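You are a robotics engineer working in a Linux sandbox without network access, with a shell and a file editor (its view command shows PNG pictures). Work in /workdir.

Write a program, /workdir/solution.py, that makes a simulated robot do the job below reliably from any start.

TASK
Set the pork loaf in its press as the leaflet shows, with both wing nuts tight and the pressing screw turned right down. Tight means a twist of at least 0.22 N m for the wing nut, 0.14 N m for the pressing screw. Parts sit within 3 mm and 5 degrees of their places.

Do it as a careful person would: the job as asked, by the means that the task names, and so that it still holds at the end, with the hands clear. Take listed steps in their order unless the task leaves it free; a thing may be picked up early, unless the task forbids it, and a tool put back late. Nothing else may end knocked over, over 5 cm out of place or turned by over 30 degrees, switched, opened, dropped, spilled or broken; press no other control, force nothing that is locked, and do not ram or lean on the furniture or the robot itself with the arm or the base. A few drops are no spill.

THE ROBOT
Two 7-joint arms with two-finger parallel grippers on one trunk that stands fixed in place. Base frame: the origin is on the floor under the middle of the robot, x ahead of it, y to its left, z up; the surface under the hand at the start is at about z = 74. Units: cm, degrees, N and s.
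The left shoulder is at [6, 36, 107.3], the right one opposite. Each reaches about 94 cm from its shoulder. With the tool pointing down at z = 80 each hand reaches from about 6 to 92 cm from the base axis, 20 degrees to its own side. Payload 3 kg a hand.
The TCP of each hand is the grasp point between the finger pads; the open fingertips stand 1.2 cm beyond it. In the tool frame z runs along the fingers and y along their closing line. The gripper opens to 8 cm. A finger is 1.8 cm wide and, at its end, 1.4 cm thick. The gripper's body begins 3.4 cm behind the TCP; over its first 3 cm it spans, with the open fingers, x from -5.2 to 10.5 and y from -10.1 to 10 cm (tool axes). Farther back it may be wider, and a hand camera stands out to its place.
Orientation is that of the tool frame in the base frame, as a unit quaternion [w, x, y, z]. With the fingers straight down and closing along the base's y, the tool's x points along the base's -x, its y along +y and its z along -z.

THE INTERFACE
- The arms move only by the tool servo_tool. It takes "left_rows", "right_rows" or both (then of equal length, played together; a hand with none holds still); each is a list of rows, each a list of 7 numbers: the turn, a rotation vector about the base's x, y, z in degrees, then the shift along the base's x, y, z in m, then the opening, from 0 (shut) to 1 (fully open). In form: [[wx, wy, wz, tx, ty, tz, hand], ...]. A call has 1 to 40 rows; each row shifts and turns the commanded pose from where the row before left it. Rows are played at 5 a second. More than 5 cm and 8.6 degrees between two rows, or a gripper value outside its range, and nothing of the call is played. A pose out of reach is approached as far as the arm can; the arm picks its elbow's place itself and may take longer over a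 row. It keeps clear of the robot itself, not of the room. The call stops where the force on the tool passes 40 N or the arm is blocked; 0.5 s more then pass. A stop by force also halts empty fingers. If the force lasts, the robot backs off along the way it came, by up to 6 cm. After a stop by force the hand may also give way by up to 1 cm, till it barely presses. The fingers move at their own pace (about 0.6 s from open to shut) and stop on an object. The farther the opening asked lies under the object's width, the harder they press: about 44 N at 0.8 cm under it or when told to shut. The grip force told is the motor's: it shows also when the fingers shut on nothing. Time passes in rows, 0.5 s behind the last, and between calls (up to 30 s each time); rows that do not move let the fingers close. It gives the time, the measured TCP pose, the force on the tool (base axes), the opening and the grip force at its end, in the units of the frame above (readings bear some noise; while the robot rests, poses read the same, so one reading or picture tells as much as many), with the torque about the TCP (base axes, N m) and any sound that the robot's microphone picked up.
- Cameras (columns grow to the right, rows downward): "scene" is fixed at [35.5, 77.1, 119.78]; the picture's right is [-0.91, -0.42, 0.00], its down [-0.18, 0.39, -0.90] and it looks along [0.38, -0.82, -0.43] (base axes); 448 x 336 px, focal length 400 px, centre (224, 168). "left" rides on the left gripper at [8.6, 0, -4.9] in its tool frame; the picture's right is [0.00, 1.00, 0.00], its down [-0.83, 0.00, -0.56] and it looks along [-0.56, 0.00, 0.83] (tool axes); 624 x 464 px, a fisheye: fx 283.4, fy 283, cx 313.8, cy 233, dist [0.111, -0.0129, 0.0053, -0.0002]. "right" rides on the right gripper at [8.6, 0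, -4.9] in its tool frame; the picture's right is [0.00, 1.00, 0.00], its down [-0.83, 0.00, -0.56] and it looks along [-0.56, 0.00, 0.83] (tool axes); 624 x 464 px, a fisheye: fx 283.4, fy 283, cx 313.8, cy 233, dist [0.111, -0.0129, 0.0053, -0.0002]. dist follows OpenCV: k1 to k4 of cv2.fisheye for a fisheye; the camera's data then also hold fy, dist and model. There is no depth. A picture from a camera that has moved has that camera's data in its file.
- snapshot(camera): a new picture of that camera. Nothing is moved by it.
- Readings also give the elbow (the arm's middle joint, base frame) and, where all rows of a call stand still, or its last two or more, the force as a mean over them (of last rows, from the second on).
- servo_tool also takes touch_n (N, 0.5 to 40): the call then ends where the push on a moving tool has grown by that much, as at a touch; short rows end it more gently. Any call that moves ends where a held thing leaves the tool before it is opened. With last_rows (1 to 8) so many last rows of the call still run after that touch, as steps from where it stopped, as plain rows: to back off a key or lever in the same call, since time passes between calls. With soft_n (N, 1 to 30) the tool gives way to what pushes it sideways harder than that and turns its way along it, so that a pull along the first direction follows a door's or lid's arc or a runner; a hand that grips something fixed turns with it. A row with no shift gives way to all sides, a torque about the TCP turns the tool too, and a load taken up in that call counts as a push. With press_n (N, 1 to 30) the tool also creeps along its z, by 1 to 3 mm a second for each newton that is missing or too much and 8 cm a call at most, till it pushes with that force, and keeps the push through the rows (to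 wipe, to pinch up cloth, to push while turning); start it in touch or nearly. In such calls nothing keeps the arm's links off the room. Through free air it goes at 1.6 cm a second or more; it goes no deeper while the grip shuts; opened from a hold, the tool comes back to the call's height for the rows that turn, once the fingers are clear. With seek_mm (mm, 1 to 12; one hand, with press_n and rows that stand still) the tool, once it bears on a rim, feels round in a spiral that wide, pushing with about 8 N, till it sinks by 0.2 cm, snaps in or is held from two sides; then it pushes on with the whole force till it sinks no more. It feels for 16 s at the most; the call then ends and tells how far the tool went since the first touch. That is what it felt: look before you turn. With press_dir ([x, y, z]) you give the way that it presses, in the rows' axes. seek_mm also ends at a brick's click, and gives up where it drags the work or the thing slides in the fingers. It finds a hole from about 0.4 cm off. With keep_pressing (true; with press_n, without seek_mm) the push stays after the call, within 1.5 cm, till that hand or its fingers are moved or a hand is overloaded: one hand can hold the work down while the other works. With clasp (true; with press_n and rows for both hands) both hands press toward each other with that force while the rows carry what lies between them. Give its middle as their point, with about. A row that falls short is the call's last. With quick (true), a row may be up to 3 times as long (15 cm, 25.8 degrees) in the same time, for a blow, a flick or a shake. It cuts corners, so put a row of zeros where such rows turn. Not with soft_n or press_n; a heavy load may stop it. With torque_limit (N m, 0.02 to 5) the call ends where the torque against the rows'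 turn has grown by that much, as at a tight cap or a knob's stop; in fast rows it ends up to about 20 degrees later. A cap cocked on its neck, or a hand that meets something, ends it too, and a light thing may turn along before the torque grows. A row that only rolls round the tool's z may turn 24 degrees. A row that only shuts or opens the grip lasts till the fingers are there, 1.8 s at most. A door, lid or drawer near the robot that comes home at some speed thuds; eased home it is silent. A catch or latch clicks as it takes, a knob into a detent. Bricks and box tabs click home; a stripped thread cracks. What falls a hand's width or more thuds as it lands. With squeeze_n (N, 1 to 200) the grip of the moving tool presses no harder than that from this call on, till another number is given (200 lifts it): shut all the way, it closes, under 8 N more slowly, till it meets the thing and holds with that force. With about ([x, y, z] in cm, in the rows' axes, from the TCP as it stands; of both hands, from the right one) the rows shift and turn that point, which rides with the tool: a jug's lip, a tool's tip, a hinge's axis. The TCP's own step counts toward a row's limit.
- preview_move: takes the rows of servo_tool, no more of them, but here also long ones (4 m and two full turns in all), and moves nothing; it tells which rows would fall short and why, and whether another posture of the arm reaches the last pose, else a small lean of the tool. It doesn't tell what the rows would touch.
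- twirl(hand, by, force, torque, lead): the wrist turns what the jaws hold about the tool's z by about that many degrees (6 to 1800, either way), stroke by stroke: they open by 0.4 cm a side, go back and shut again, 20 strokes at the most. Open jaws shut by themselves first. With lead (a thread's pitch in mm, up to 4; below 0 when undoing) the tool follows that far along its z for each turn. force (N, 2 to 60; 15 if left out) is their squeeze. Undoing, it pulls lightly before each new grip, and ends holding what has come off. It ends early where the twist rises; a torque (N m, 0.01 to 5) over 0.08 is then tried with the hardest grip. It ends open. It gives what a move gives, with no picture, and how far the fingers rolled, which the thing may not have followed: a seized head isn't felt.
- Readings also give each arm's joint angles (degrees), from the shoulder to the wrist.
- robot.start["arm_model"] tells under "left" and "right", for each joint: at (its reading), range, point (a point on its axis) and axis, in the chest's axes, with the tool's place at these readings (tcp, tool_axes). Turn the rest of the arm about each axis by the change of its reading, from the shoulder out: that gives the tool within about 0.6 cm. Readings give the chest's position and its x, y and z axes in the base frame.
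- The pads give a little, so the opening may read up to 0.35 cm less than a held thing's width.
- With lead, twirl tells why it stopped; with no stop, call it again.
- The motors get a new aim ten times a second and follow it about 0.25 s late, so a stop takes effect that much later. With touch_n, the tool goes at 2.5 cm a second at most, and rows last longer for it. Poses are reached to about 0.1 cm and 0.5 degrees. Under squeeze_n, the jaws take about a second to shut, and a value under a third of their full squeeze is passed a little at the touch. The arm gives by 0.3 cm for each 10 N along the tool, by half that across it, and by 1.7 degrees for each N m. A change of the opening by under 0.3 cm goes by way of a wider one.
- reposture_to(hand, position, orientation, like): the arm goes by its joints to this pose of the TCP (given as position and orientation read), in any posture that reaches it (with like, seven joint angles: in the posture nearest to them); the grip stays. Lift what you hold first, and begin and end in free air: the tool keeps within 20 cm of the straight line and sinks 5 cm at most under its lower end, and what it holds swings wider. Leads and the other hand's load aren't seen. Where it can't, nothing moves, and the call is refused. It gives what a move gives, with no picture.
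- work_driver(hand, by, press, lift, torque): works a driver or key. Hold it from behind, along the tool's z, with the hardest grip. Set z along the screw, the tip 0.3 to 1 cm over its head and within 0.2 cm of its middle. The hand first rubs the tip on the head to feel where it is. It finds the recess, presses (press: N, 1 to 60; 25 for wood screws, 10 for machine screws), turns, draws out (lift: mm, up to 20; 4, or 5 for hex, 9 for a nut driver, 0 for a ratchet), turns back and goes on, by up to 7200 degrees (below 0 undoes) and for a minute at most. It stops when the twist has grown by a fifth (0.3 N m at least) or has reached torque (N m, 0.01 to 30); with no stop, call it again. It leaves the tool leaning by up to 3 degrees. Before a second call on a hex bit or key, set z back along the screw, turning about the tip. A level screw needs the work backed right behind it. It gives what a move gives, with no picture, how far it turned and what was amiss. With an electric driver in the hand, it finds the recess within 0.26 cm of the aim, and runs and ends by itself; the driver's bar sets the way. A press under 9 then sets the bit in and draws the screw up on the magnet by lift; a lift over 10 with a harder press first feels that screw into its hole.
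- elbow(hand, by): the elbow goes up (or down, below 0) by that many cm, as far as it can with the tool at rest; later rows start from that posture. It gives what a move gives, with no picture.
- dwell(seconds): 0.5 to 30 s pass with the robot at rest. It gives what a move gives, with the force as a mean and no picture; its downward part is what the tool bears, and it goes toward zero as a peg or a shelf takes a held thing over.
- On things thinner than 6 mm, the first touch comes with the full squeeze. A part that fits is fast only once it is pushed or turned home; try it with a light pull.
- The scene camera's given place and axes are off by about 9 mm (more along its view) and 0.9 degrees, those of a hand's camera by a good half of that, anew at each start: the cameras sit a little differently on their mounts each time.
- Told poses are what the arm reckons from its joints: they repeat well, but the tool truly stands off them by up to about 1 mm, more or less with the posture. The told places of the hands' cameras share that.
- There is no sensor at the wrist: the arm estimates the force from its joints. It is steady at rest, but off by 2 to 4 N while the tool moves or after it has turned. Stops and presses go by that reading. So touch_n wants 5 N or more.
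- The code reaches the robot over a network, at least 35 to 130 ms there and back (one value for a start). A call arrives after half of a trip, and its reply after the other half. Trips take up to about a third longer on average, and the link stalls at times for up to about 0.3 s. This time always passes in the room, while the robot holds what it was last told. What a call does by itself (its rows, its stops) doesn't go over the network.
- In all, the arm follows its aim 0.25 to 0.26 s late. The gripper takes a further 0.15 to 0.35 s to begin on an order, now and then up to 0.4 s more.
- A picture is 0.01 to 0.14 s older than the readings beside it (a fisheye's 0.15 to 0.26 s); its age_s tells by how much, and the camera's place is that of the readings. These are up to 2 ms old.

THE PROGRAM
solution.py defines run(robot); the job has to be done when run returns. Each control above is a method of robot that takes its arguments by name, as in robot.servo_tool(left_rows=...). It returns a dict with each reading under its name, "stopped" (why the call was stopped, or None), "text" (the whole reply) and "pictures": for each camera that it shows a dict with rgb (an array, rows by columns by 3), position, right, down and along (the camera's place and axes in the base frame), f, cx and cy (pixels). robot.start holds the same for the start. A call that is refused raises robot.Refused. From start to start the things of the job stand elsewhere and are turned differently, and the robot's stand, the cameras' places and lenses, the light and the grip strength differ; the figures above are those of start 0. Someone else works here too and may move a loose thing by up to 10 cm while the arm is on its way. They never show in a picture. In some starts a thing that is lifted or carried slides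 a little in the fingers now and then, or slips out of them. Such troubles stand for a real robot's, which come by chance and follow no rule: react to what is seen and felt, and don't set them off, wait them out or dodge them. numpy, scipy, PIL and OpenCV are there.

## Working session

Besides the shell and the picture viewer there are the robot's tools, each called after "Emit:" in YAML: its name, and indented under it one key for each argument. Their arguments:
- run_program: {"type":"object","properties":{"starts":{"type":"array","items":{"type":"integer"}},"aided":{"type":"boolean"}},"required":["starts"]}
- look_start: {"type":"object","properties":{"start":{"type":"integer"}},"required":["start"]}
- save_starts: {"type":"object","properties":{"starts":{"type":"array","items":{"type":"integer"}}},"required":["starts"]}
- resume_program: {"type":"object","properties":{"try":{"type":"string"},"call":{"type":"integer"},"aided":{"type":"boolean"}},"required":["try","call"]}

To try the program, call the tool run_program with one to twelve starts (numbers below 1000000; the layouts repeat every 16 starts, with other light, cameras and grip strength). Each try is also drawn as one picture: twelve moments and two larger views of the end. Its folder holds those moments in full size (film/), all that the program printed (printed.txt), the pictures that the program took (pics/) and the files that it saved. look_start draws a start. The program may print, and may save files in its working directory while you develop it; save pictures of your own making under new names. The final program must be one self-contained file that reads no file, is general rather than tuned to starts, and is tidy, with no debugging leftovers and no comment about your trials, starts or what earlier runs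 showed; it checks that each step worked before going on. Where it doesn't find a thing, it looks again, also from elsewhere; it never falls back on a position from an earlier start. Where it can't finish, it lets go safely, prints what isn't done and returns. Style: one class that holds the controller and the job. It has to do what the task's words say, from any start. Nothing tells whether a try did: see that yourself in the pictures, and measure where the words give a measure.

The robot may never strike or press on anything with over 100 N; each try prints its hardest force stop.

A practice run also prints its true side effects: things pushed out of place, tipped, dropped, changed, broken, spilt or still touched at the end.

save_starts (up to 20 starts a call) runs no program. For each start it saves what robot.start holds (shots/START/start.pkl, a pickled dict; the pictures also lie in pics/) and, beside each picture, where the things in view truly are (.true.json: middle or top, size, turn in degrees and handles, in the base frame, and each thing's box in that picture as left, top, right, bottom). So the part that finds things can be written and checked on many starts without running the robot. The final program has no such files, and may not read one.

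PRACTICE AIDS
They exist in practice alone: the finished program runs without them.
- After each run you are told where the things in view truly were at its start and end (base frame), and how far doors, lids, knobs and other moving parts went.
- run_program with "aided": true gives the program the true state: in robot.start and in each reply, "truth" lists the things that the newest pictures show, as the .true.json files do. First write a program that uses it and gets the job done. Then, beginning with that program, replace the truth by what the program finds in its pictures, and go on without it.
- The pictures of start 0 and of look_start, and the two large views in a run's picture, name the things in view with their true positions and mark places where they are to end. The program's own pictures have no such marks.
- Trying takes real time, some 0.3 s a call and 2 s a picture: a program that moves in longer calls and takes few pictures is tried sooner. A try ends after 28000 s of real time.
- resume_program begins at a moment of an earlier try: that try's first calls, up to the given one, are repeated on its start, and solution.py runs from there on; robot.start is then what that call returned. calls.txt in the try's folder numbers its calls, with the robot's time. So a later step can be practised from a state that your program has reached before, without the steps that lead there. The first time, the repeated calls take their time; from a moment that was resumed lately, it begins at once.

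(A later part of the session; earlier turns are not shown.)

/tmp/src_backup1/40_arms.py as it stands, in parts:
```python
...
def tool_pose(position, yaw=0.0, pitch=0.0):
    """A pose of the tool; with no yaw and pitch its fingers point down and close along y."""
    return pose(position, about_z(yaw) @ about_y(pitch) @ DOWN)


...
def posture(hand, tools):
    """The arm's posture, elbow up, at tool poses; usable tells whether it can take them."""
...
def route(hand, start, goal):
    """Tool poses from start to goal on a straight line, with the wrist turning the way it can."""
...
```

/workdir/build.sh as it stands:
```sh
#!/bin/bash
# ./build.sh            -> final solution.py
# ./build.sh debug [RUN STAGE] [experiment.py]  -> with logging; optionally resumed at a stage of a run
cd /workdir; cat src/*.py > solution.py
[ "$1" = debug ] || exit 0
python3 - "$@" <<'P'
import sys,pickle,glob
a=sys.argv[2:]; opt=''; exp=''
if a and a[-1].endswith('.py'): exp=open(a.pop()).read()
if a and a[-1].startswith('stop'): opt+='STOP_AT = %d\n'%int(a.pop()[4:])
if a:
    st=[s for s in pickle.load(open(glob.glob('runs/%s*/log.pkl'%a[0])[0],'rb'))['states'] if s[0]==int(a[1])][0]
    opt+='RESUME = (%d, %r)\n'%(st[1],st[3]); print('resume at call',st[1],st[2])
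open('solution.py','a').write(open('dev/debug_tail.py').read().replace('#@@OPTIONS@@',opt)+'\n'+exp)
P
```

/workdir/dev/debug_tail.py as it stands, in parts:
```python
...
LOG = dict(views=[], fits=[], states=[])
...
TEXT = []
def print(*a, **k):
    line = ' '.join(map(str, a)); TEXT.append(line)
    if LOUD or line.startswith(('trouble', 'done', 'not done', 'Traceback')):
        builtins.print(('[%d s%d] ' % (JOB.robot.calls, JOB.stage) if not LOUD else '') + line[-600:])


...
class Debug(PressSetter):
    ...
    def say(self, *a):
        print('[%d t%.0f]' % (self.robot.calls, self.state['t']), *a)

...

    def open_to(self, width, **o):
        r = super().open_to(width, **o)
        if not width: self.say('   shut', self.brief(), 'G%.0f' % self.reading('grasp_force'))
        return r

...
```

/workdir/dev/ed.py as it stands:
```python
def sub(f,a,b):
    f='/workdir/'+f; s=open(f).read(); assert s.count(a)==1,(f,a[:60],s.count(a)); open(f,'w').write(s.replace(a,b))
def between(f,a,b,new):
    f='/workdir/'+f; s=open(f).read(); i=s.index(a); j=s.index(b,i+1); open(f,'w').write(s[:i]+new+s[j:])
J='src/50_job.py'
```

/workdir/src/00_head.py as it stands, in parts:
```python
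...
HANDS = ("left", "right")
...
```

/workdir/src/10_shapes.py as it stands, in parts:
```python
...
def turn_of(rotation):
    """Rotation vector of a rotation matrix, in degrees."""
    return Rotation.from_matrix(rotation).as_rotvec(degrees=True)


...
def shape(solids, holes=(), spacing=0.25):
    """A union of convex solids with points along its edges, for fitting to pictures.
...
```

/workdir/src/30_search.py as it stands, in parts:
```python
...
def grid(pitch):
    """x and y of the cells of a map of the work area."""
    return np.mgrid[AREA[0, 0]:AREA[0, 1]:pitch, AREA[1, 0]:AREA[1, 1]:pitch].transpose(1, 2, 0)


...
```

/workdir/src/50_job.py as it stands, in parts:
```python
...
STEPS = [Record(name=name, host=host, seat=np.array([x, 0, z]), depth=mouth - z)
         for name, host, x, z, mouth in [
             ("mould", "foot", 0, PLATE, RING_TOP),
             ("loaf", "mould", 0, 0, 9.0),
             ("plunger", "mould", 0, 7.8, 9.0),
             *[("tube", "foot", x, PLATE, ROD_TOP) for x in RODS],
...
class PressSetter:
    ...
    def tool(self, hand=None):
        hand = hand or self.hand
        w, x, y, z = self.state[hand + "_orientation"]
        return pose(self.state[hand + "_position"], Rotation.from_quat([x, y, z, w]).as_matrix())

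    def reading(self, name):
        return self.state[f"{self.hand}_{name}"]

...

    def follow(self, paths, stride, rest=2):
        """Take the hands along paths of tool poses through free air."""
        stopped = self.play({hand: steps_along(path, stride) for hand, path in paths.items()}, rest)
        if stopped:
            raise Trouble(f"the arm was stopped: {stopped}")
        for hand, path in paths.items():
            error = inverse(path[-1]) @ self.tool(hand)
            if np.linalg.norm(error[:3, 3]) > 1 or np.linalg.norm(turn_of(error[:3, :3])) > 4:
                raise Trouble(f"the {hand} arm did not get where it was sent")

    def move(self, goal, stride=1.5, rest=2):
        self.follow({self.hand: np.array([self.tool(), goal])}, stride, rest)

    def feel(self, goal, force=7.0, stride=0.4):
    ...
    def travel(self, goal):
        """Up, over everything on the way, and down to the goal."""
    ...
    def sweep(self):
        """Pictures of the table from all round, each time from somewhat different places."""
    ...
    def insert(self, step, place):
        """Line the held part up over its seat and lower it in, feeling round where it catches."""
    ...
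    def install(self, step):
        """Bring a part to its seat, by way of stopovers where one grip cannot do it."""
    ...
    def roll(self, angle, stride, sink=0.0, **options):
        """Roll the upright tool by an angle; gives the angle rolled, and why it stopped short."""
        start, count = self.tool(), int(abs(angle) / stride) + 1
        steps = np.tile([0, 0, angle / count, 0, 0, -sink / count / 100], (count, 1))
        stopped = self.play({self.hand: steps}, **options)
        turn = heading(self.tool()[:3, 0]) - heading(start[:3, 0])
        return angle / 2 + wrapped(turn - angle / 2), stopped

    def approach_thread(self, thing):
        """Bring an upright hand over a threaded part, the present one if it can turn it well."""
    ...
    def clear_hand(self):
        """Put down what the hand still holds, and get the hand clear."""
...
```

```bash
cd /workdir
ls runs/018_start19/pics | tail -5; sed -n '405,430p' runs/018_start19/calls.txt; cat dev/logs.py | head -50; grep -v "^      fit" runs/018_start20/log.txt | cut -c1-250
```

```text
449_right.png
451_left.json
451_left.png
453_right.json
453_right.png
405 690.2 s snapshot
406 694.7 s servo_tool
407 694.7 s snapshot
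408 694.9 s snapshot
409 698.2 s servo_tool
410 698.2 s snapshot
411 701.6 s servo_tool
412 701.6 s snapshot
413 706.9 s servo_tool
414 708.0 s servo_tool
415 709.0 s servo_tool
416 710.1 s servo_tool
417 711.1 s servo_tool
418 711.9 s servo_tool
419 712.8 s servo_tool
420 713.6 s servo_tool
421 714.6 s servo_tool
422 715.3 s servo_tool
423 716.3 s servo_tool
424 717.0 s servo_tool
425 718.0 s servo_tool
426 722.2 s servo_tool
from env import *
def load(run):
    L=pickle.load(open(glob.glob('/workdir/runs/%s*/log.pkl'%run)[0],'rb')); return L
def view(L,n):
    d=L['views'][n]; rgb=cv2.imdecode(d['jpg'],1)
    pic=dict(rgb=rgb,right=d['told_axes'][0],down=d['told_axes'][1],along=d['told_axes'][2],position=d['told_eye'],f=d['focal'][0],fy=d['focal'][1],cx=d['centre'][0],cy=d['centre'][1],dist=d['bend'][::-1][1:])
    v=make_view(pic,d['hand'],d['tool'],d['width']); correct_view(v,L['mounts'][d['hand']]); paint(v,L['tints'][d['hand']]); return v
def show_fit(L,k,size=440,margin=1.25):
    f=L['fits'][k]; v=view(L,f['view']); others=[(kinds()[n].bulk,fr) for n,fr in f['others']]
    body=joined([(kinds()[n].body,fr) for n,fr in f['parts']]) if f.get('parts') else kinds()[f['name']].body
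    im=overlay(body,f['frame'],v,size,others,margin); cv2.putText(im,'#%d v%d %s %.2f'%(k,f['view'],f['name'],f['score']),(3,14),0,.5,(255,255,0),1); return im
if __name__=='__main__':
    L=load(sys.argv[1]); ims=[]
    for a in sys.argv[2:]:
        ims.append(view(L,int(a[1:])).rgb if a[0]=='v' else show_fit(L,int(a)))
    sheet(ims,'/workdir/v/a.png',2 if sys.argv[2][0]=='v' else 3)
[0 t0] == stage 1 slide_foot
[22 t28] survey v0 33s table 73.94 boa[ 72.8 -13.4  74.5] boa[69.4 45.7 74.5] lea[101.7  18.6  87.2] foo[69.3 17.2 81.9] bar[ 57.9 -29.   75.1]T28 loa[71.2 51.6 78.6] tub[64.4 34.6 80.7] tub[76.4 35.8 80.7] nut[ 67.3 -24.9  75.9] nut[59.3  7.7 75.1] 
[27 t72]    play {'touch_n': 10.0} l p[69.36 17.17 77.99] F[ 0.2  0.6 -0.2] Tz0.11 w8.00  
[29 t76]    play {'touch_n': 7.0} l p[69.32 17.24 76.44] F[-0.2  0.  -0.1] Tz-0.14 w8.00 stopped in row 12 (left hand): the force on the tool changed by as much as was asked; the commanded pose now l 
[31 t79]    shut l p[69.3  17.22 76.58] F[-2.5 -1.1 -0.1] Tz-0.38 w7.07 G35
trouble: things near the foot are not where they were
[60 t123] survey v16 6s table 73.94 boa[ 72.7 -13.4  74.5] boa[69.4 45.7 74.5] lea[101.9  18.5  87.2] foo[63.8 14.4 81.9] bar[ 57.9 -29.1  75.2]T28 loa[71.2 51.7 78.6] tub[64.4 34.6 80.7] tub[76.4 35.8 80.7] nut[ 67.3 -24.9  75.9] nut[59.3  7.7 75.1]
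[60 t123] == stage 2 install mould
[60 t123]  pick mould left cost 0.0 lean 0 grip [0.  0.  7.3] 5.76 skew 0 final True
[65 t140]    play {'touch_n': 7.0} l p[80.24 47.45 82.07] F[-0.1  1.2  1.5] Tz0.20 w7.28  
[66 t142]    shut l p[80.24 47.47 82.06] F[-0.1  0.5  0.9] Tz0.12 w5.80 G35
[67 t144]  picked l p[80.25 47.45 86.01] F[ 0.5  0.8 -2.8] Tz0.12 w5.77
[69 t149]    aim [63.92 14.42 75.11] hold [0.04 0.02 7.21] part [-0.06  0.14  3.87] lean 0.6
[71 t151]    aim [63.86 14.42 75.11] hold [0.22 0.04 7.33] part [0.03 0.11 1.86] lean 1.3
[73 t154]    play {'touch_n': 8.0} l p[63.93 14.43 84.21] F[0.5 0.4 0.7] Tz-0.08 w5.77 stopped in row 4 (left hand): the force on the tool changed by as much as was asked; the commanded pose now li 
[74 t171]    play {'press_n': 9, 'seek_mm': 3, 'press_dir': [0, 0, -1]} l p[63.67 14.43 84.25] F[ 4.6 -0.8  3.4] Tz-0.21 w5.74  
[76 t172]    aim [63.85 14.42 75.12] hold [0.85 0.12 7.73] part [-0.3   0.53  1.37] lean 8.0
[78 t174]    aim [63.86 14.42 75.1 ] hold [1.34 0.15 7.69] part [-0.33  0.52  1.46] lean 2.2
[80 t177]    play {'touch_n': 8.0} l p[63.69 14.61 84.23] F[ 1.  -0.8  0.5] Tz-0.07 w5.74 stopped in row 4 (left hand): the force on the tool changed by as much as was asked; the commanded pose now li 
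[81 t194]    play {'press_n': 9, 'seek_mm': 4, 'press_dir': [0, 0, -1]} l p[64.   14.96 84.37] F[-1.4 -2.2  2.5] Tz-0.26 w5.74  
[83 t194]    aim [63.87 14.45 75.13] hold [1.41 0.06 7.88] part [0.05 0.2  1.24] lean 1.8
[85 t196]    aim [63.87 14.46 75.13] hold [1.42 0.05 7.85] part [0.02 0.21 1.55] lean 0.3
[87 t199]    play {'touch_n': 8.0} l p[63.88 14.51 84.28] F[-0.8 -0.2 -2.8] Tz0.06 w5.74 stopped in row 4 (left hand): the force on the tool changed by as much as was asked; the commanded pose now li 
[88 t216]    play {'press_n': 9, 'seek_mm': 5, 'press_dir': [0, 0, -1]} l p[63.43 14.79 84.37] F[-1.5 -3.3  5.4] Tz0.20 w5.70  
[90 t217]    aim [63.86 14.41 75.1 ] hold [1.45 0.12 7.82] part [-0.22  0.46  1.35] lean 1.4
[92 t218]    aim [63.89 14.41 75.06] hold [1.45 0.13 7.88] part [0.01 0.23 1.51] lean 0.1
[94 t221]    play {'touch_n': 8.0} l p[63.77 14.48 84.28] F[ 0.2 -0.5 -2.6] Tz-0.09 w5.70 stopped in row 4 (left hand): the force on the tool changed by as much as was asked; the commanded pose now li 
[95 t238]    play {'press_n': 9, 'seek_mm': 6, 'press_dir': [0, 0, -1]} l p[63.77 14.91 84.39] F[-1.1 -2.2  5.7] Tz0.17 w5.64  
[97 t239]    aim [63.84 14.41 75.1 ] hold [ 1.56 -0.08  7.88] part [-0.21  0.4   1.27] lean 1.5
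trouble: the mould does not go in
[103 t248]    play {'touch_n': 7.0} l p[ 55.4  -15.87  83.1 ] F[ 0.5  0.9 -3.5] Tz-0.11 w5.64 stopped in row 4 (left hand): the force on the tool changed by as much as was asked; the commanded pose now li 
trouble: something is in the way of the mould
[109 t256]    play {'touch_n': 7.0} l p[73.89 -3.2  84.29] F[-0.8  0.  -1.9] Tz0.01 w5.64 stopped in row 3 (left hand): the force on the tool changed by as much as was asked; the commanded pose now li 
trouble: something is in the way of the mould
[115 t263]    play {'touch_n': 7.0} l p[ 66.36 -12.8   84.28] F[-0.3  0.  -1.5] Tz0.02 w5.64 stopped in row 4 (left hand): the force on the tool changed by as much as was asked; the commanded pose now li 
trouble: something is in the way of the mould
[121 t270]    play {'touch_n': 7.0} l p[ 55.48 -15.89  84.19] F[ 0.1  0.  -2.4] Tz-0.08 w5.64  
[121 t270]    letgo mould part [ 55.5  -15.98  76.66] seat [ 55.5  -16.    76.94] l p[ 55.48 -15.89  84.19] F[ 0.1  0.  -2.4] Tz-0.08 w5.64
[146 t306] survey v48 16s table 73.94 boa[ 72.8 -13.4  74.5] boa[69.4 45.7 74.5] lea[101.5  18.5  87.2] foo[63.8 14.4 81.9] bar[ 57.9 -29.1  75.1]T28 loa[71.2 51.6 78.6] tub[64.4 34.6 80.7] tub[76.4 35.8 80.7] nut[ 67.3 -24.9  75.9] nut[59.3  7.7 75.
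[146 t306]  pick mould left cost 0.0 lean 0 grip [0.  0.  7.3] 5.76 skew 0 final True
[151 t333]    play {'touch_n': 7.0} l p[ 55.64 -16.06  81.19] F[-0.3  0.   0.3] Tz0.06 w7.28  
[152 t335]    shut l p[ 55.59 -16.08  81.19] F[-0.6  0.2 -0.1] Tz0.11 w5.80 G35
[153 t337]  picked l p[ 55.56 -16.07  85.21] F[ 0.   0.8 -2.4] Tz0.16 w5.80
[155 t342]    aim [63.84 14.46 75.16] hold [0.04 0.03 7.15] part [ 0.06 -0.07  3.79] lean 0.5
[157 t344]    aim [63.82 14.47 75.17] hold [0.07 0.04 7.13] part [0.05 0.06 1.6 ] lean 0.0
[159 t348]    play {'touch_n': 8.0} l p[63.84 14.46 82.39] F[-0.4  0.4 -3.8] Tz-0.14 w5.80 stopped in row 8 (left hand): the force on the tool changed by as much as was asked; the commanded pose now li 
[159 t348]    letgo mould part [63.77 14.48 75.26] seat [63.82 14.47 75.17] l p[63.84 14.46 82.39] F[-0.4  0.4 -3.8] Tz-0.14 w5.80
[162 t352] == stage 3 install loaf
[162 t352]  pick loaf left cost 1.4 lean 0 grip [0. 0. 7.] 4.84 skew 0 final True
[166 t360]    play {'touch_n': 7.0} l p[71.19 51.52 81.8 ] F[ 0.   0.3 -0.7] Tz-0.25 w6.29  
[167 t361]    shut l p[71.2  51.51 81.78] F[ 0.  -0.2 -1. ] Tz-0.24 w4.74 G35
[168 t363]  picked l p[71.23 51.48 85.83] F[ 0.3  0.6 -2.8] Tz-0.30 w4.74
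[170 t368]    aim [63.86 14.45 75.23] hold [-0.01  0.05  6.95] part [-0.05 -0.03 11.99] lean 0.4
[172 t370]    aim [63.84 14.45 75.23] hold [0.02 0.04 6.94] part [-0.01 -0.    9.89] lean 0.2
[174 t374]    play {'touch_n': 8.0} l p[63.96 14.52 89.33] F[-1.1  0.5 -0.7] Tz0.13 w4.74  
[175 t377]    play {'touch_n': 10.0} l p[63.94 14.53 85.59] F[ 0.   0.5 -1.1] Tz-0.07 w4.74  
[175 t377]    letgo loaf part [63.88 14.47 78.65] seat [63.84 14.45 75.23] l p[63.94 14.53 85.59] F[ 0.   0.5 -1.1] Tz-0.07 w4.74
[178 t380] == stage 4 install plunger
[178 t380]  pick plunger left cost 0.6 lean 0 grip [0.   0.   2.75] 1.8 skew 0 final True
[182 t390]    play {'touch_n': 7.0} l p[58.59 36.06 77.49] F[ 0.7 -0.5  1.1] Tz-0.11 w3.35  
[183 t391]    shut l p[58.6  36.06 77.49] F[ 0.6 -0.6  0.8] Tz-0.09 w1.71 G35
[184 t393]  picked l p[58.55 36.08 81.48] F[ 0.2 -2.1 -1.6] Tz-0.04 w1.71
[186 t399]    aim [63.81 14.45 83.11] hold [-0.06  0.03  2.63] part [ 0.05 -0.11  4.17] lean 0.2
[188 t401]    aim [63.81 14.42 83.07] hold [-0.07 -0.    2.63] part [0.02 0.03 2.1 ] lean 0.2
[190 t406]    play {'touch_n': 8.0} l p[63.81 14.44 85.67] F[-0.9 -0.4  1.2] Tz0.02 w1.71 stopped in row 12 (left hand): the force on the tool changed by as much as was asked; the commanded pose now l 
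[190 t406]    letgo plunger part [63.9  14.45 83.04] seat [63.81 14.42 83.07] l p[63.81 14.44 85.67] F[-0.9 -0.4  1.2] Tz0.02 w1.71
[193 t409] == stage 5 install tube
[193 t409]  pick tube left cost 0.3 lean 0 grip [ 0.  0. 11.] 1.78 skew 0 final True
[197 t416]    play {'touch_n': 7.0} l p[76.36 35.76 85.73] F[ 0.5  0.8 -0.9] Tz0.19 w3.32  
[198 t417]    shut l p[76.37 35.77 85.73] F[ 0.7  0.6 -0.9] Tz0.19 w1.74 G35
[199 t419]  picked l p[76.35 35.81 89.69] F[ 0.1  0.6 -0.8] Tz0.13 w1.74
[201 t423]    aim [57.48 17.15 75.07] hold [ 0.06 -0.04 10.86] part [-0.1  -0.   18.02] lean 0.4
[203 t425]    aim [57.46 17.17 75.06] hold [ 0.04 -0.04 10.87] part [-0.05 -0.11 15.72] lean 0.5
[205 t429]    play {'touch_n': 8.0} l p[57.47 17.07 98.98] F[ 0.7 -0.8 -0.2] Tz0.14 w1.74  
[206 t435]    play {'touch_n': 10.0} l p[57.43 17.11 86.95] F[-0.5  1.3 -1. ] Tz-0.01 w1.74  
[206 t435]    letgo tube part [57.43 17.25 76.08] seat [57.46 17.17 75.06] l p[57.43 17.11 86.95] F[-0.5  1.3 -1. ] Tz-0.01 w1.74
[209 t439] == stage 6 install tube
[209 t439]  pick tube left cost 0.3 lean 0 grip [ 0.  0. 11.] 1.78 skew 0 final True
[213 t445]    play {'touch_n': 7.0} l p[64.32 34.6  85.73] F[-0.5  0.3 -1.1] Tz0.13 w3.35  
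[214 t446]    shut l p[64.32 34.61 85.72] F[ 0.1 -0.3 -1.1] Tz0.25 w1.71 G35
[215 t448]  picked l p[64.34 34.65 89.69] F[-0.8 -0.9 -2.4] Tz0.08 w1.71
[217 t452]    aim [70.33 11.72 75.11] hold [ 0.07  0.03 10.86] part [ 0.14 -0.03 17.97] lean 0.5
[219 t454]    aim [70.33 11.75 75.07] hold [ 0.06  0.06 10.88] part [-0.07  0.06 15.75] lean 0.3
[221 t459]    play {'touch_n': 8.0} l p[70.28 11.64 98.9 ] F[0.4 0.8 0.1] Tz0.05 w1.71  
[222 t464]    play {'touch_n': 10.0} l p[70.28 11.66 86.85] F[-0.1  0.1 -0.2] Tz-0.04 w1.71  
[223 t466]    letgo tube part [70.3  11.71 76.06] seat [70.33 11.75 75.07] l p[70.29 11.69 86.94] F[ 0.   0.3 -0.8] Tz0.00 w1.71
[226 t469] == stage 7 install bar
[226 t469]  pick bar left cost 8.3 lean 17 grip [-2.   0.   1.4] 2.8 skew 11 final False
trouble: the left arm did not get where it was sent
trouble: the left arm did not get where it was sent
trouble: the left arm did not get where it was sent
trouble: the left arm did not get where it was sent
trouble: the left arm did not get where it was sent
trouble: the left arm did not get where it was sent
trouble: the left arm did not get where it was sent
trouble: the left arm did not get where it was sent
trouble: the left arm did not get where it was sent
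not done: put the bar in place; put the nut in place; tighten the nut; put the nut in place; tighten the nut; put the screw in place; tighten the screw; move the hands clear
[244 t498] end, cpu 72
```

```bash
cd /workdir && python3 - <<'E'
import sys; sys.path.insert(0,'dev')
from ed import *
sub('dev/debug_tail.py','''    def open_to(self, width, **o):''','''    def follow(self, paths, stride, rest=2):
        before = {h: self.state[h + '_joint angles'] for h in paths}
        try:
            super().follow(paths, stride, rest)
        except Trouble:
            for h, p in paths.items():
                self.say('   MISS', h, 'goal', p[-1][:3, 3], 'is', self.tool(h)[:3, 3], 'turn', turn_of(self.tool(h)[:3, :3] @ p[-1][:3, :3].T), 'J', before[h], '->', self.state[h + '_joint angles'], 'elbow', self.state[h + '_elbow'], 'model twist %.0f' % posture(h, p[-1]).twist)
                LOG.setdefault('misses', []).append((self.robot.calls, h, p, dict(self.state, pictures=None)))
            self.say('   TEXT', ' | '.join(l for l in self.state['text'].split('\\n') if not l.startswith(('left_', 'right_', 'chest')))[:500])
            raise

    def open_to(self, width, **o):''')
E
cat > dev/x_stuck.py <<'E'
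LOUD = True
def EXPERIMENT(job):
    print(job.state['text'])
    try:
        job.install(STEPS[5])
    except Trouble as t:
        print(t)
        print(job.state['text'])
    try:
        job.clear_hand()
    except Trouble as t:
        print(t)
        print(job.state['text'])
E
./build.sh debug 018_start20 7 dev/x_stuck.py; grep -n "fit#" runs/018_start20/log.txt | sed -n '1,45p' | cut -c1-120
```

```text
resume at call 226 install bar
3:      fit#0 v14 foot 0.79 d[ 0.03 -0.02 -0.07] r[-0.2 -0.2 -0.2]
4:      fit#1 v14 nut 0.78 d[ 0.01 -0.07 -0.05] r[-0.9 -0.6  0.5]
5:      fit#2 v14 screw 0.80 d[ 0.12 -0.15 -0.07] r[-0.8 -0.9  0.4]
9:      fit#3 v15 foot 0.28 d[ 0.18 -0.36 -0.05] r[0.3 0.3 4.5]
10:      fit#4 v15 nut 0.73 d[ 0.02 -0.07 -0.05] r[-1.  -0.2  0.6]
11:      fit#5 v15 screw 0.85 d[ 0.04 -0.11 -0.  ] r[-1.   0.  -0.4]
16:      fit#6 v30 mould 0.84 d[-0.09  0.04  0.13] r[ 0.1 -0.1  0.4]
17:      fit#7 v30 loaf 0.67 d[-0.06 -0.14  0.02] r[-0.4  0.2 -0.4]
18:      fit#8 v30 tube 0.95 d[-0.11 -0.06 -0.04] r[-0.1  0.   0. ]
22:      fit#9 v31 mould 0.33 d[-0.    0.04  0.12] r[ 0.6  0.1 -0.1]
23:      fit#10 v31 mould 0.34 d[0.   0.04 0.12] r[0.8 0.  0.2]
24:      fit#11 v31 foot 0.76 d[ 0.1  -0.01 -0.04] r[-0.1 -0.4 -0.1]
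26:      fit#12 v32 mould 0.35 d[-0.06  0.17 -0.12] r[ 1.2  0.6 -0.1]
27:      fit#13 v32 mould 0.37 d[-0.11  0.33 -0.41] r[ 4.5  2.2 -0.1]
28:      fit#14 v32 foot 0.72 d[ 0.02 -0.02 -0.03] r[-0.1 -0.1 -0. ]
32:      fit#15 v33 mould 0.34 d[-0.11  0.26 -0.14] r[ 2.3  0.8 -0.2]
33:      fit#16 v33 mould 0.40 d[-0.22  0.58 -0.42] r[ 7.6  3.7 -0.1]
34:      fit#17 v33 foot 0.75 d[ 0.02 -0.01 -0.02] r[-0.1 -0.2 -0. ]
36:      fit#18 v34 mould 0.45 d[-0.2   0.45 -0.04] r[ 1.5  0.2 -0.4]
37:      fit#19 v34 mould 0.49 d[-0.09  0.4  -0.09] r[ 0.4 -0.9 -0.2]
38:      fit#20 v34 foot 0.70 d[ 0.03 -0.02 -0.04] r[-0.2 -0.2 -0. ]
42:      fit#21 v35 mould 0.45 d[-0.1  -0.03 -0.2 ] r[-0.8  0.3  0.4]
43:      fit#22 v35 mould 0.43 d[-0.23  0.19 -0.38] r[ 1.4  1.5 -0.3]
44:      fit#23 v35 foot 0.71 d[ 0.03  0.01 -0.01] r[-0.3 -0.1 -0.3]
46:      fit#24 v36 mould 0.43 d[-0.02  0.01  0.02] r[-0.2  0.1  0. ]
47:      fit#25 v36 mould 0.43 d[-0.03  0.01  0.02] r[-0.3  0.3 -0. ]
48:      fit#26 v36 foot 0.69 d[ 0.03  0.01 -0.02] r[-0.3 -0.1 -0.3]
52:      fit#27 v37 mould 0.47 d[0.04 0.06 0.03] r[ 1.  -0.2 -0.3]
53:      fit#28 v37 mould 0.47 d[ 0.07  0.01 -0.1 ] r[ 1.1 -0.2  0. ]
54:      fit#29 v37 foot 0.74 d[ 0.02 -0.04 -0.04] r[-0.2 -0.2  0. ]
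56:      fit#30 v38 mould 0.48 d[ 0.02 -0.   -0.05] r[-0.2  0.1  0.1]
57:      fit#31 v38 mould 0.47 d[ 0.01 -0.02 -0.06] r[-0.4  0.2  0.2]
58:      fit#32 v38 foot 0.66 d[ 0.05 -0.02 -0.08] r[ 0.  -0.2  0.4]
62:      fit#33 v39 mould 0.48 d[-0.24 -0.01 -0.03] r[-0.3  1.7  0.2]
63:      fit#34 v39 mould 0.47 d[-0.26  0.06  0.03] r[ 1.   2.2 -0.1]
64:      fit#35 v39 foot 0.73 d[ 0.   -0.03 -0.04] r[-0.4 -0.1  0.1]
67:      fit#36 v40 mould 0.40 d[ 0.07 -0.05 -0.04] r[ 0.1 -0.1  0. ]
68:      fit#37 v40 mould 0.41 d[ 0.12 -0.1  -0.06] r[-0.5 -0.6  0. ]
69:      fit#38 v41 mould 0.52 d[ 0.09 -0.12  0.07] r[-1.1 -0.7 -0.1]
70:      fit#39 v41 mould 0.52 d[ 0.09 -0.13  0.07] r[-1.1 -0.7  0.1]
73:      fit#40 v42 mould 0.42 d[-0.06  0.16 -0.17] r[ 1.8  0.3 -0.1]
74:      fit#41 v42 mould 0.52 d[ 0.01 -0.03  0.49] r[-0.9 -0.6 -0.1]
75:      fit#42 v43 mould 0.43 d[-0.01  0.06 -0.06] r[ 0.9  0.4 -0. ]
76:      fit#43 v43 mould 0.47 d[-0.05  0.22  0.04] r[ 4.8  1.2 -0. ]
79:      fit#44 v44 mould 0.57 d[-0.1   0.32 -0.06] r[ 1.1  0.3 -0. ]
```

Emit:
resume_program:
  try: "018_start20"
  call: 226

```text
start 20: the program ran to its end; ended at 482 s after 3 calls; force stops 0; side effects: none; picture: runs/020_start20/film.png
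truly, at the start (base frame, cm): press foot middle [69.3, 17.2, 82.0], turned -176.0 degrees; steel mould middle [80.2, 47.4, 79.3], turned 38.0 degrees; wrapped pork loaf middle [71.1, 51.5, 78.7], turned -174.0 degrees; press plunger middle [58.5, 36.0, 76.3], turned -179.0 degrees; cross bar middle [58.0, -29.1, 75.2], turned 102.0 degrees; spacer tube middle [64.4, 34.6, 80.8], turned -84.0 degrees; spacer tube middle [76.3, 35.8, 80.8], turned -84.0 degrees; wing nut middle [59.3, 7.7, 75.1], turned -141.0 degrees; wing nut middle [67.4, -24.9, 75.9], turned 17.0 degrees; pressing screw middle [72.8, 2.8, 78.2], turned 168.0 degrees; bamboo board middle [72.8, -13.5, 75.7], turned -94.0 degrees; bamboo board middle [69.3, 45.6, 75.9], turned -84.0 degrees
truly, at the end (base frame, cm): press foot middle [63.8, 14.4, 82.0], turned 157.0 degrees; steel mould middle [63.9, 14.5, 79.7], turned 107.0 degrees; press plunger middle [63.8, 14.5, 84.5], turned -4.0 degrees; cross bar middle [58.0, -29.1, 75.2], turned 102.0 degrees; spacer tube middle [70.3, 11.7, 81.2], turned -96.0 degrees; spacer tube middle [57.4, 17.2, 81.2], turned -100.0 degrees; wing nut middle [59.3, 7.7, 75.1], turned -141.0 degrees; wing nut middle [67.4, -24.9, 75.9], turned 17.0 degrees; pressing screw middle [72.8, 2.8, 78.2], turned 168.0 degrees; bamboo board middle [72.8, -13.5, 75.7], turned -94.0 degrees
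taken
[226 t469]  pick bar left cost 8.3 lean 17 grip [-2.   0.   1.4] 2.8 skew 11 final False
[227 t480]    MISS left goal [ 56.04 -27.4   79.68] is [ 56.5 -26.2  85.4] turn [-0.3   0.42  0.92] J [-3.4, 38.1, 29.0, 93.2, -21.2, 54.2, -30.5] -> [41.6, 61.8, 21.4, 58.5, -40.0, 59.7, -6.1] elbow [27.48, 12.81, 115.52] model twist -13
[227 t480]    TEXT t: 480.0 | left hand out of reach, approached as far as the arm can: row 13 (row 13: the arm would meet the other arm; short by 1.2 cm and 1.0 degrees) | left joints allow a turn about the tool's z of: [210.0, -130.0]
the left arm did not get where it was sent
approached as far as the arm can: row 13 (row 13: the arm would meet the other arm; short by 1.2 cm and 1.0 degrees)
right_position: [45.05, -41.09, 104.01]
right_orientation: [-0.003, -0.003, 1.0, 0.0]
right_wrist_force: [-0.6, -0.8, 1.1]
right_wrist_torque: [0.11, -0.25, 0.12]
right_gripper_width: 8.0
right_grasp_force: 0.2
right_joint angles: [27.5, -29.6, -33.5, 148.2, -18.6, 58.8, 7.3]
right_elbow: [-0.41, -44.52, 138.2]
left joints allow a turn about the tool's z of: [210.0, -130.0]
chest position: [0.0, -0.01, 107.3]
chest axes: [[1.0, -0.0002, 0.0], [0.0002, 1.0, 0.0], [0.0, 0.0, 1.0]]
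[229 t482]    MISS left goal [ 55.27 -26.51  89.23] is [ 56.35 -26.21  85.59] turn [0. 0. 0.] J [41.7, 61.8, 21.4, 58.6, -40.1, 59.6, -6.1] -> [41.6, 61.4, 21.5, 59.1, -40.0, 59.6, -6.0] elbow [27.48, 12.91, 115.7] model twist -13
[229 t482]    TEXT t: 482.0 | left hand out of reach, approached as far as the arm can: row 2 (row 2: the arm would meet the other arm; short by 0.8 cm and 0.0 degrees) | left joints allow a turn about the tool's z of: [210.0, -130.0]
the left arm did not get where it was sent
 of reach, approached as far as the arm can: row 2 (row 2: the arm would meet the other arm; short by 0.8 cm and 0.0 degrees)
right_position: [45.06, -41.07, 104.02]
right_orientation: [-0.002, -0.003, 1.0, 0.0]
right_wrist_force: [-0.2, -0.9, 0.2]
right_wrist_torque: [0.05, -0.2, 0.13]
right_gripper_width: 8.0
right_grasp_force: 0.0
right_joint angles: [27.5, -29.6, -33.5, 148.2, -18.6, 58.8, 7.3]
right_elbow: [-0.41, -44.52, 138.2]
left joints allow a turn about the tool's z of: [210.0, -130.0]
chest position: [0.0, -0.0, 107.3]
chest axes: [[1.0, 0.0, 0.0], [0.0, 1.0, 0.0], [0.0, 0.0, 1.0]]
[229 t482] end, cpu 7
```

```bash
cd /workdir && cat > dev/x_stuck.py <<'E'
LOUD = True
def EXPERIMENT(job):
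    job.hand = 'right'
    job.opening = dict.fromkeys(HANDS, 8.0)
    print(job.state['text'][:560])
    print(job.state['text'][560:])
    try:
        job.approach_thread(next(t for t in job.things if t.step is STEPS[7]))
    except Trouble as t:
        print(t)
    try:
        job.clear_hand()
    except Trouble as t:
        print(t)
E
./build.sh debug 018_start19 11 dev/x_stuck.py; cd dev; OMP_NUM_THREADS=1 python3 logs.py 018_start20 9 12 13 16 19 30
```

```text
resume at call 306 turn_home nut
```

Emit:
resume_program:
  try: "018_start19"
  call: 412

```text
start 19: the program ran to its end; ended at 708 s after 3 calls; force stops 0; side effects: none; picture: runs/021_start19/film.png
truly, at the start (base frame, cm): press foot middle [63.6, -1.2, 82.0], turned -87.0 degrees; steel mould middle [79.9, 26.3, 79.3], turned -35.0 degrees; wrapped pork loaf middle [82.8, 40.5, 78.7], turned -155.0 degrees; press plunger middle [62.4, 33.6, 76.3], turned -147.0 degrees; cross bar middle [55.4, -33.8, 75.1], turned 126.0 degrees; spacer tube middle [66.2, 17.9, 80.8], turned -86.0 degrees; spacer tube middle [78.2, 18.7, 80.8], turned -86.0 degrees; wing nut middle [69.6, -34.1, 75.9], turned -154.0 degrees; wing nut middle [68.0, -47.7, 75.9], turned -102.0 degrees; pressing screw middle [54.7, -19.8, 77.0], turned 168.0 degrees; bamboo board middle [71.5, 28.8, 75.9], turned -86.0 degrees; bamboo board middle [70.4, -33.9, 75.7], turned -80.0 degrees; leaflet middle [97.9, -4.7, 87.3], turned -92.0 degrees
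truly, at the end (base frame, cm): press foot middle [63.6, -1.3, 82.0], turned -87.0 degrees; steel mould middle [63.7, -1.3, 79.7], turned -116.0 degrees; wrapped pork loaf middle [63.7, -1.3, 79.1], turned 19.0 degrees; press plunger middle [63.7, -1.3, 84.5], turned -154.0 degrees; cross bar middle [63.7, -1.3, 87.8], turned -87.0 degrees; spacer tube middle [63.3, 5.7, 81.2], turned -99.0 degrees; spacer tube middle [63.9, -8.2, 81.2], turned -101.0 degrees; wing nut middle [63.3, 5.7, 90.0], turned 157.0 degrees; wing nut middle [64.0, -8.3, 89.5], turned -45.0 degrees; pressing screw middle [54.7, -19.8, 77.0], turned 168.0 degrees; bamboo board middle [71.5, 28.8, 75.9], turned -86.0 degrees; leaflet middle [97.9, -4.7, 87.3], turned -92.0 degrees; bamboo board middle [70.4, -33.9, 75.7], turned -80.0 degrees
taken

[307 t706]    MISS right goal [63.48  5.72 94.32] is [64.42  2.4  94.78] turn [ -1.5    2.47 -50.9 ] J [163.7, -48.4, -114.1, 76.2, -36.4, 88.7, 46.2] -> [163.7, -76.9, -92.5, 81.3, -74.3, 90.9, -56.7] elbow [37.91, -36.7, 114.1] model twist -136
[307 t706]    TEXT t: 705.9 | right hand out of reach, approached as far as the arm can: row 17 (row 17: joint 1 at its end (1 is at the shoulder); short by 0.7 cm and 8.0 degrees) | right joints allow a turn about the tool's z of: [170.0, -150.0]
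the right arm did not get where it was sent
[309 t708]    MISS right goal [64.57  2.49 98.78] is [64.44  2.31 95.68] turn [ 0.04 -0.16 -0.  ] J [163.7, -76.9, -92.6, 81.3, -74.3, 90.9, -56.7] -> [163.7, -76.3, -92.1, 81.0, -73.8, 91.5, -56.9] elbow [37.81, -36.7, 114.49] model twist -89
[309 t708]    TEXT t: 708.0 | right hand out of reach, approached as far as the arm can: row 2 (row 2: joint 1 at its end (1 is at the shoulder); short by 0.3 cm and 0.0 degrees) | right joints allow a turn about the tool's z of: [170.0, -150.0]
the right arm did not get where it was sent
[309 t708] end, cpu 0
```

View /workdir/v/a.png

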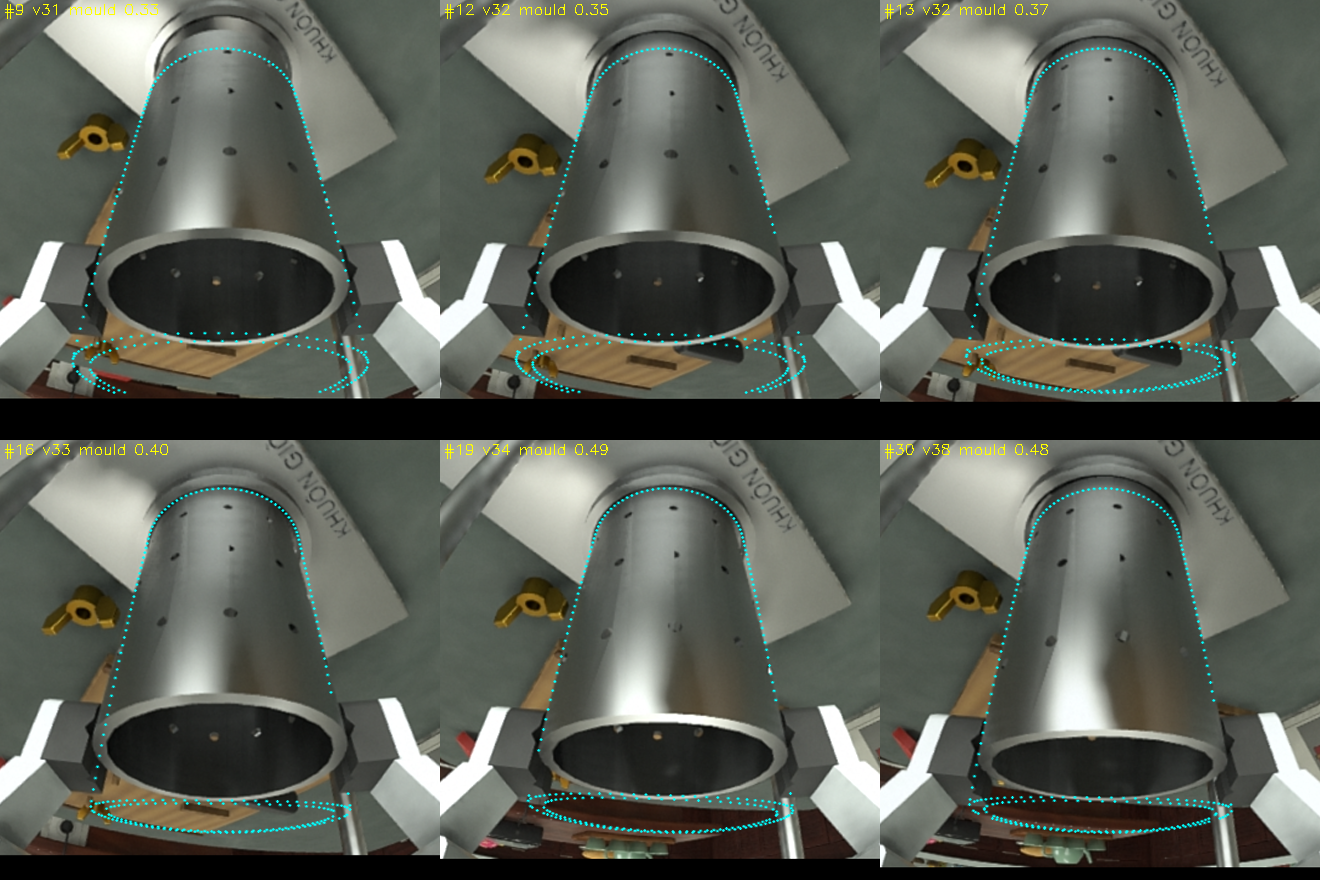

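View /workdir/runs/020_start20/film.png

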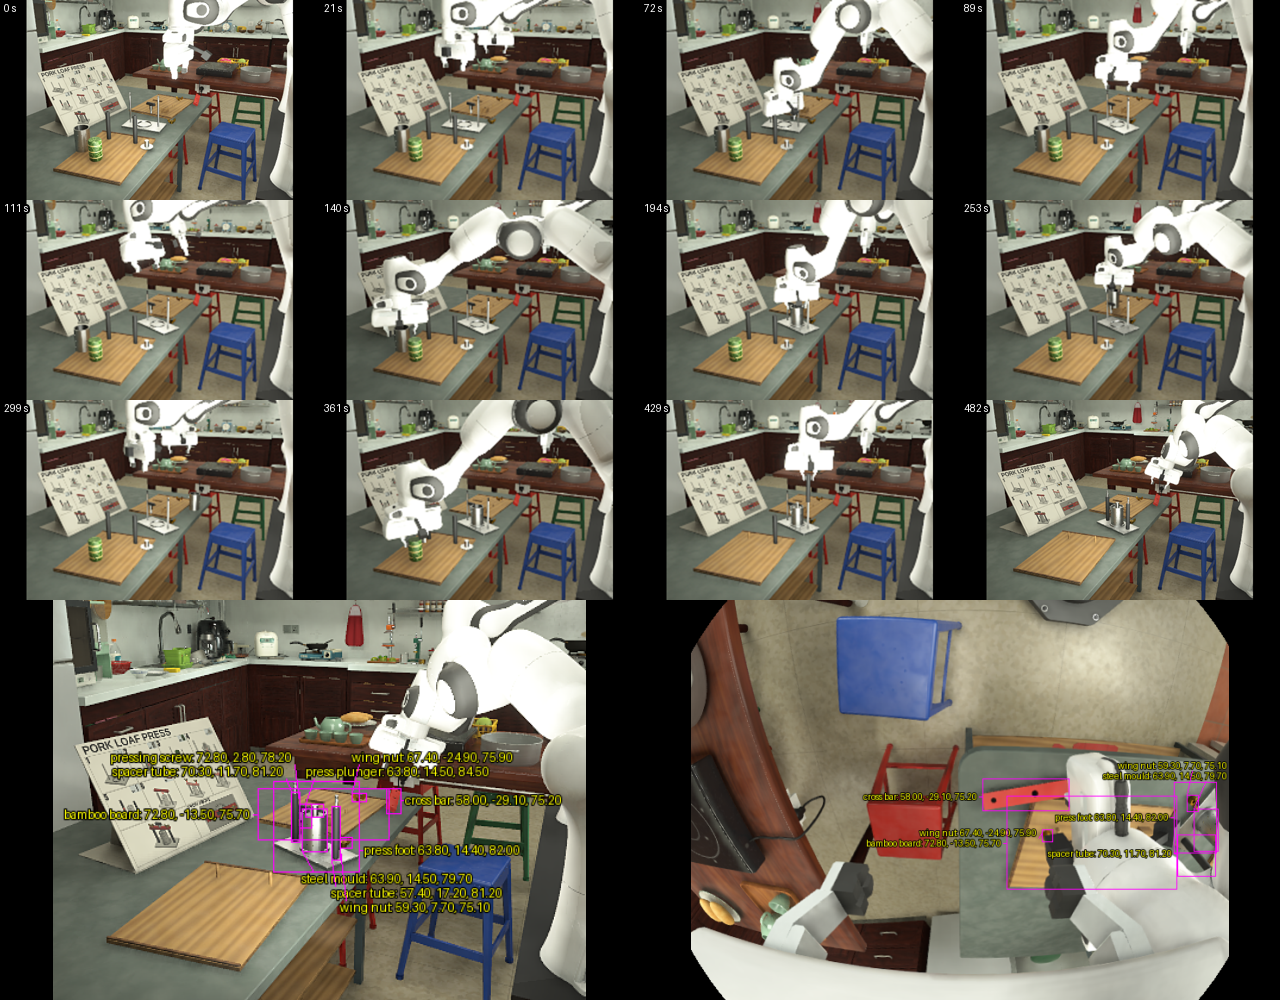

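```bash
cd /workdir
cat > dev/x_wind.py <<'E'
LOUD = True
def EXPERIMENT(job):
    job.table, job.inside = 74, np.ones(grid(0.5).shape[:2])
    job.look = lambda hand=None: None
    job.travel = lambda goal: job.follow({job.hand: route(job.hand, job.tool(), goal)}, 4.0)
    follow = job.follow
    def f(paths, stride, rest=2):
        try:
            follow(paths, stride, rest)
        except Trouble as t:
            print(t)
        print(' || '.join('%s %s J%s e%s' % (h[0], job.tool(h)[:3, 3].round(), np.round(job.state[h + '_joint angles']).astype(int), np.round(job.state[h + '_elbow']).astype(int)) for h in paths))
    job.follow = f
    for k in range(5):
        print('sweep', k)
        job.sweep()
        job.travel(tool_pose((63.4, 5.7, 100), 40))
        job.roll(100, 23); job.roll(-100, 23)
E
./build.sh debug dev/x_wind.py
```

```text
(no output)
```

Emit:
run_program:
  starts: [19]

```text
start 19: the program ran to its end; ended at 166 s after 59 calls; force stops 0; side effects: none; picture: runs/022_start19/film.png
truly, at the start (base frame, cm): press foot middle [63.6, -1.2, 82.0], turned -87.0 degrees; steel mould middle [79.9, 26.3, 79.3], turned -35.0 degrees; wrapped pork loaf middle [82.8, 40.5, 78.7], turned -155.0 degrees; press plunger middle [62.4, 33.6, 76.3], turned -147.0 degrees; cross bar middle [55.4, -33.8, 75.1], turned 126.0 degrees; spacer tube middle [66.2, 17.9, 80.8], turned -86.0 degrees; spacer tube middle [78.2, 18.7, 80.8], turned -86.0 degrees; wing nut middle [69.6, -34.1, 75.9], turned -154.0 degrees; wing nut middle [68.0, -47.7, 75.9], turned -102.0 degrees; pressing screw middle [54.7, -19.8, 77.0], turned 168.0 degrees; bamboo board middle [71.5, 28.8, 75.9], turned -86.0 degrees; bamboo board middle [70.4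, -33.9, 75.7], turned -80.0 degrees; leaflet middle [97.9, -4.7, 87.3], turned -92.0 degrees
truly, at the end (base frame, cm): press foot middle [63.6, -1.2, 82.0], turned -87.0 degrees; steel mould middle [79.9, 26.3, 79.3], turned -35.0 degrees; wrapped pork loaf middle [82.8, 40.5, 78.7], turned -155.0 degrees; press plunger middle [62.4, 33.6, 76.3], turned -147.0 degrees; cross bar middle [55.4, -33.8, 75.1], turned 126.0 degrees; spacer tube middle [66.2, 17.9, 80.8], turned -86.0 degrees; spacer tube middle [78.2, 18.7, 80.8], turned -86.0 degrees; wing nut middle [69.6, -34.1, 75.9], turned -154.0 degrees; wing nut middle [68.0, -47.7, 75.9], turned -102.0 degrees; pressing screw middle [54.7, -19.8, 77.0], turned 168.0 degrees; bamboo board middle [71.5, 28.8, 75.9], turned -86.0 degrees; leaflet middle [97.9, -4.7, 87.3], turned -92.0 degrees
22  -1  68  -4] e[ 14  37 139] || r [ 56. -40. 104.] J[ 21   0 -26 122  -1  69  -3] e[ 14 -37 139]
l [ 72.  44. 102.] J[ 0 34 -9 75  3 86 -8] e[ 30  37 129] || r [ 72. -44. 102.] J[ 12  36 -26  76  12  87 -14] e[ 31 -34 128]
l [ 72.  36. 103.] J[-10  22   9  95   8  64 -95] e[ 25  38 134] || r [ 72. -36. 103.] J[   4   22   -8   95   14   64 -100] e[ 25 -36 134]
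l [ 68.  26. 104.] J[  -3   13   15  109  -14   54 -121] e[ 21  35 136] || r [ 68. -26. 104.] J[  13   12   -2  109   -9   52 -124] e[ 20 -33 137]
l [ 68.  24. 104.] J[ 11  28   4  83 -12  88 -28] e[ 27  31 132] || r [ 68. -24. 104.] J[ 25  28 -14  82  -4  87 -33] e[ 27 -29 131]
l [ 70.  24. 104.] J[18 19 -9 97  3 63 84] e[ 24  32 134] || r [ 70. -24. 104.] J[ 36  22 -30  96  12  65  79] e[ 23 -28 134]
l [ 66.   5. 105.] J[21 30  7 78  1 81 27] e[ 27  27 130] || r [ 45. -41. 104.] J[ 29 -30 -35 148 -20  59   8] e[ -1 -45 138]
r [ 66.  -5. 105.] J[ 43  32 -23  78  16  83  19] e[ 25 -23 130] || l [ 45.  41. 104.] J[  5 -26 -12 149  -6  56  -3] e[  0  38 139]
r [ 63.   6. 100.] J[ 48  33 -15  83   9  65  -8] e[ 24 -20 129]
[47 t132]    ROLL -100 -100.7 J7 -8 | r p[63.42  5.68 99.93] F[-0.8  1.9 -1.4] Tz-0.19 w7.99 
sweep 4
r [ 45. -41. 104.] J[ 28 -30 -34 149 -20  59   8] e[ -1 -45 138]
l [ 52.  40. 104.] J[  4  -7 -10 130   2  67  16] e[ 10  37 140] || r [ 52. -40. 104.] J[ 32  -9 -37 130  -3  67  19] e[ 10 -39 140]
l [ 68.  44. 102.] J[  0  25 -11  90   8  81  10] e[ 27  37 132] || r [ 68. -44. 102.] J[ 20  30 -36  88  19  83   3] e[ 28 -33 132]
l [ 68.  36. 103.] J[ -5  13   3 109  11  55 -76] e[ 21  37 136] || r [ 68. -36. 103.] J[ 19  14 -22 109  18  56 -81] e[ 21 -34 136]
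l [ 64.  26. 104.] J[  3   8   9 115 -13  56 -98] e[ 18  34 138] || r [ 64. -26. 104.] J[  27    8  -16  115   -9   55 -101] e[ 18 -32 138]
l [ 64.  24. 104.] J[11 22  3 91 -5 87 -9] e[ 25  32 134] || r [ 64. -24. 104.] J[ 33  23 -24  91   5  87 -15] e[ 24 -28 133]
l [ 66.  24. 104.] J[ 20  12  -9 107   2  60 107] e[ 20  32 136] || r [ 66. -24. 104.] J[ 48  16 -40 107  12  62 101] e[ 20 -28 136]
l [ 62.   5. 105.] J[22 21  6 92  6 74 48] e[ 23  28 134] || r [ 45. -41. 104.] J[ 42 -36 -47 148 -29  62  16] e[  0 -50 136]
r [ 62.  -5. 105.] J[ 59  26 -40  91  24  77  36] e[ 20 -22 133] || l [ 45.  41. 104.] J[  6 -26 -13 149  -7  56  -2] e[  0  39 139]
r [ 63.   6. 100.] J[ 57  36 -28  82  17  66 -13] e[ 22 -18 129]
[59 t166]    ROLL -100 -100.6 J7 -13 | r p[63.46  5.64 99.98] F[-0.7  1.7 -1.2] Tz-0.09 w7.99 
[59 t166] end, cpu 0
```

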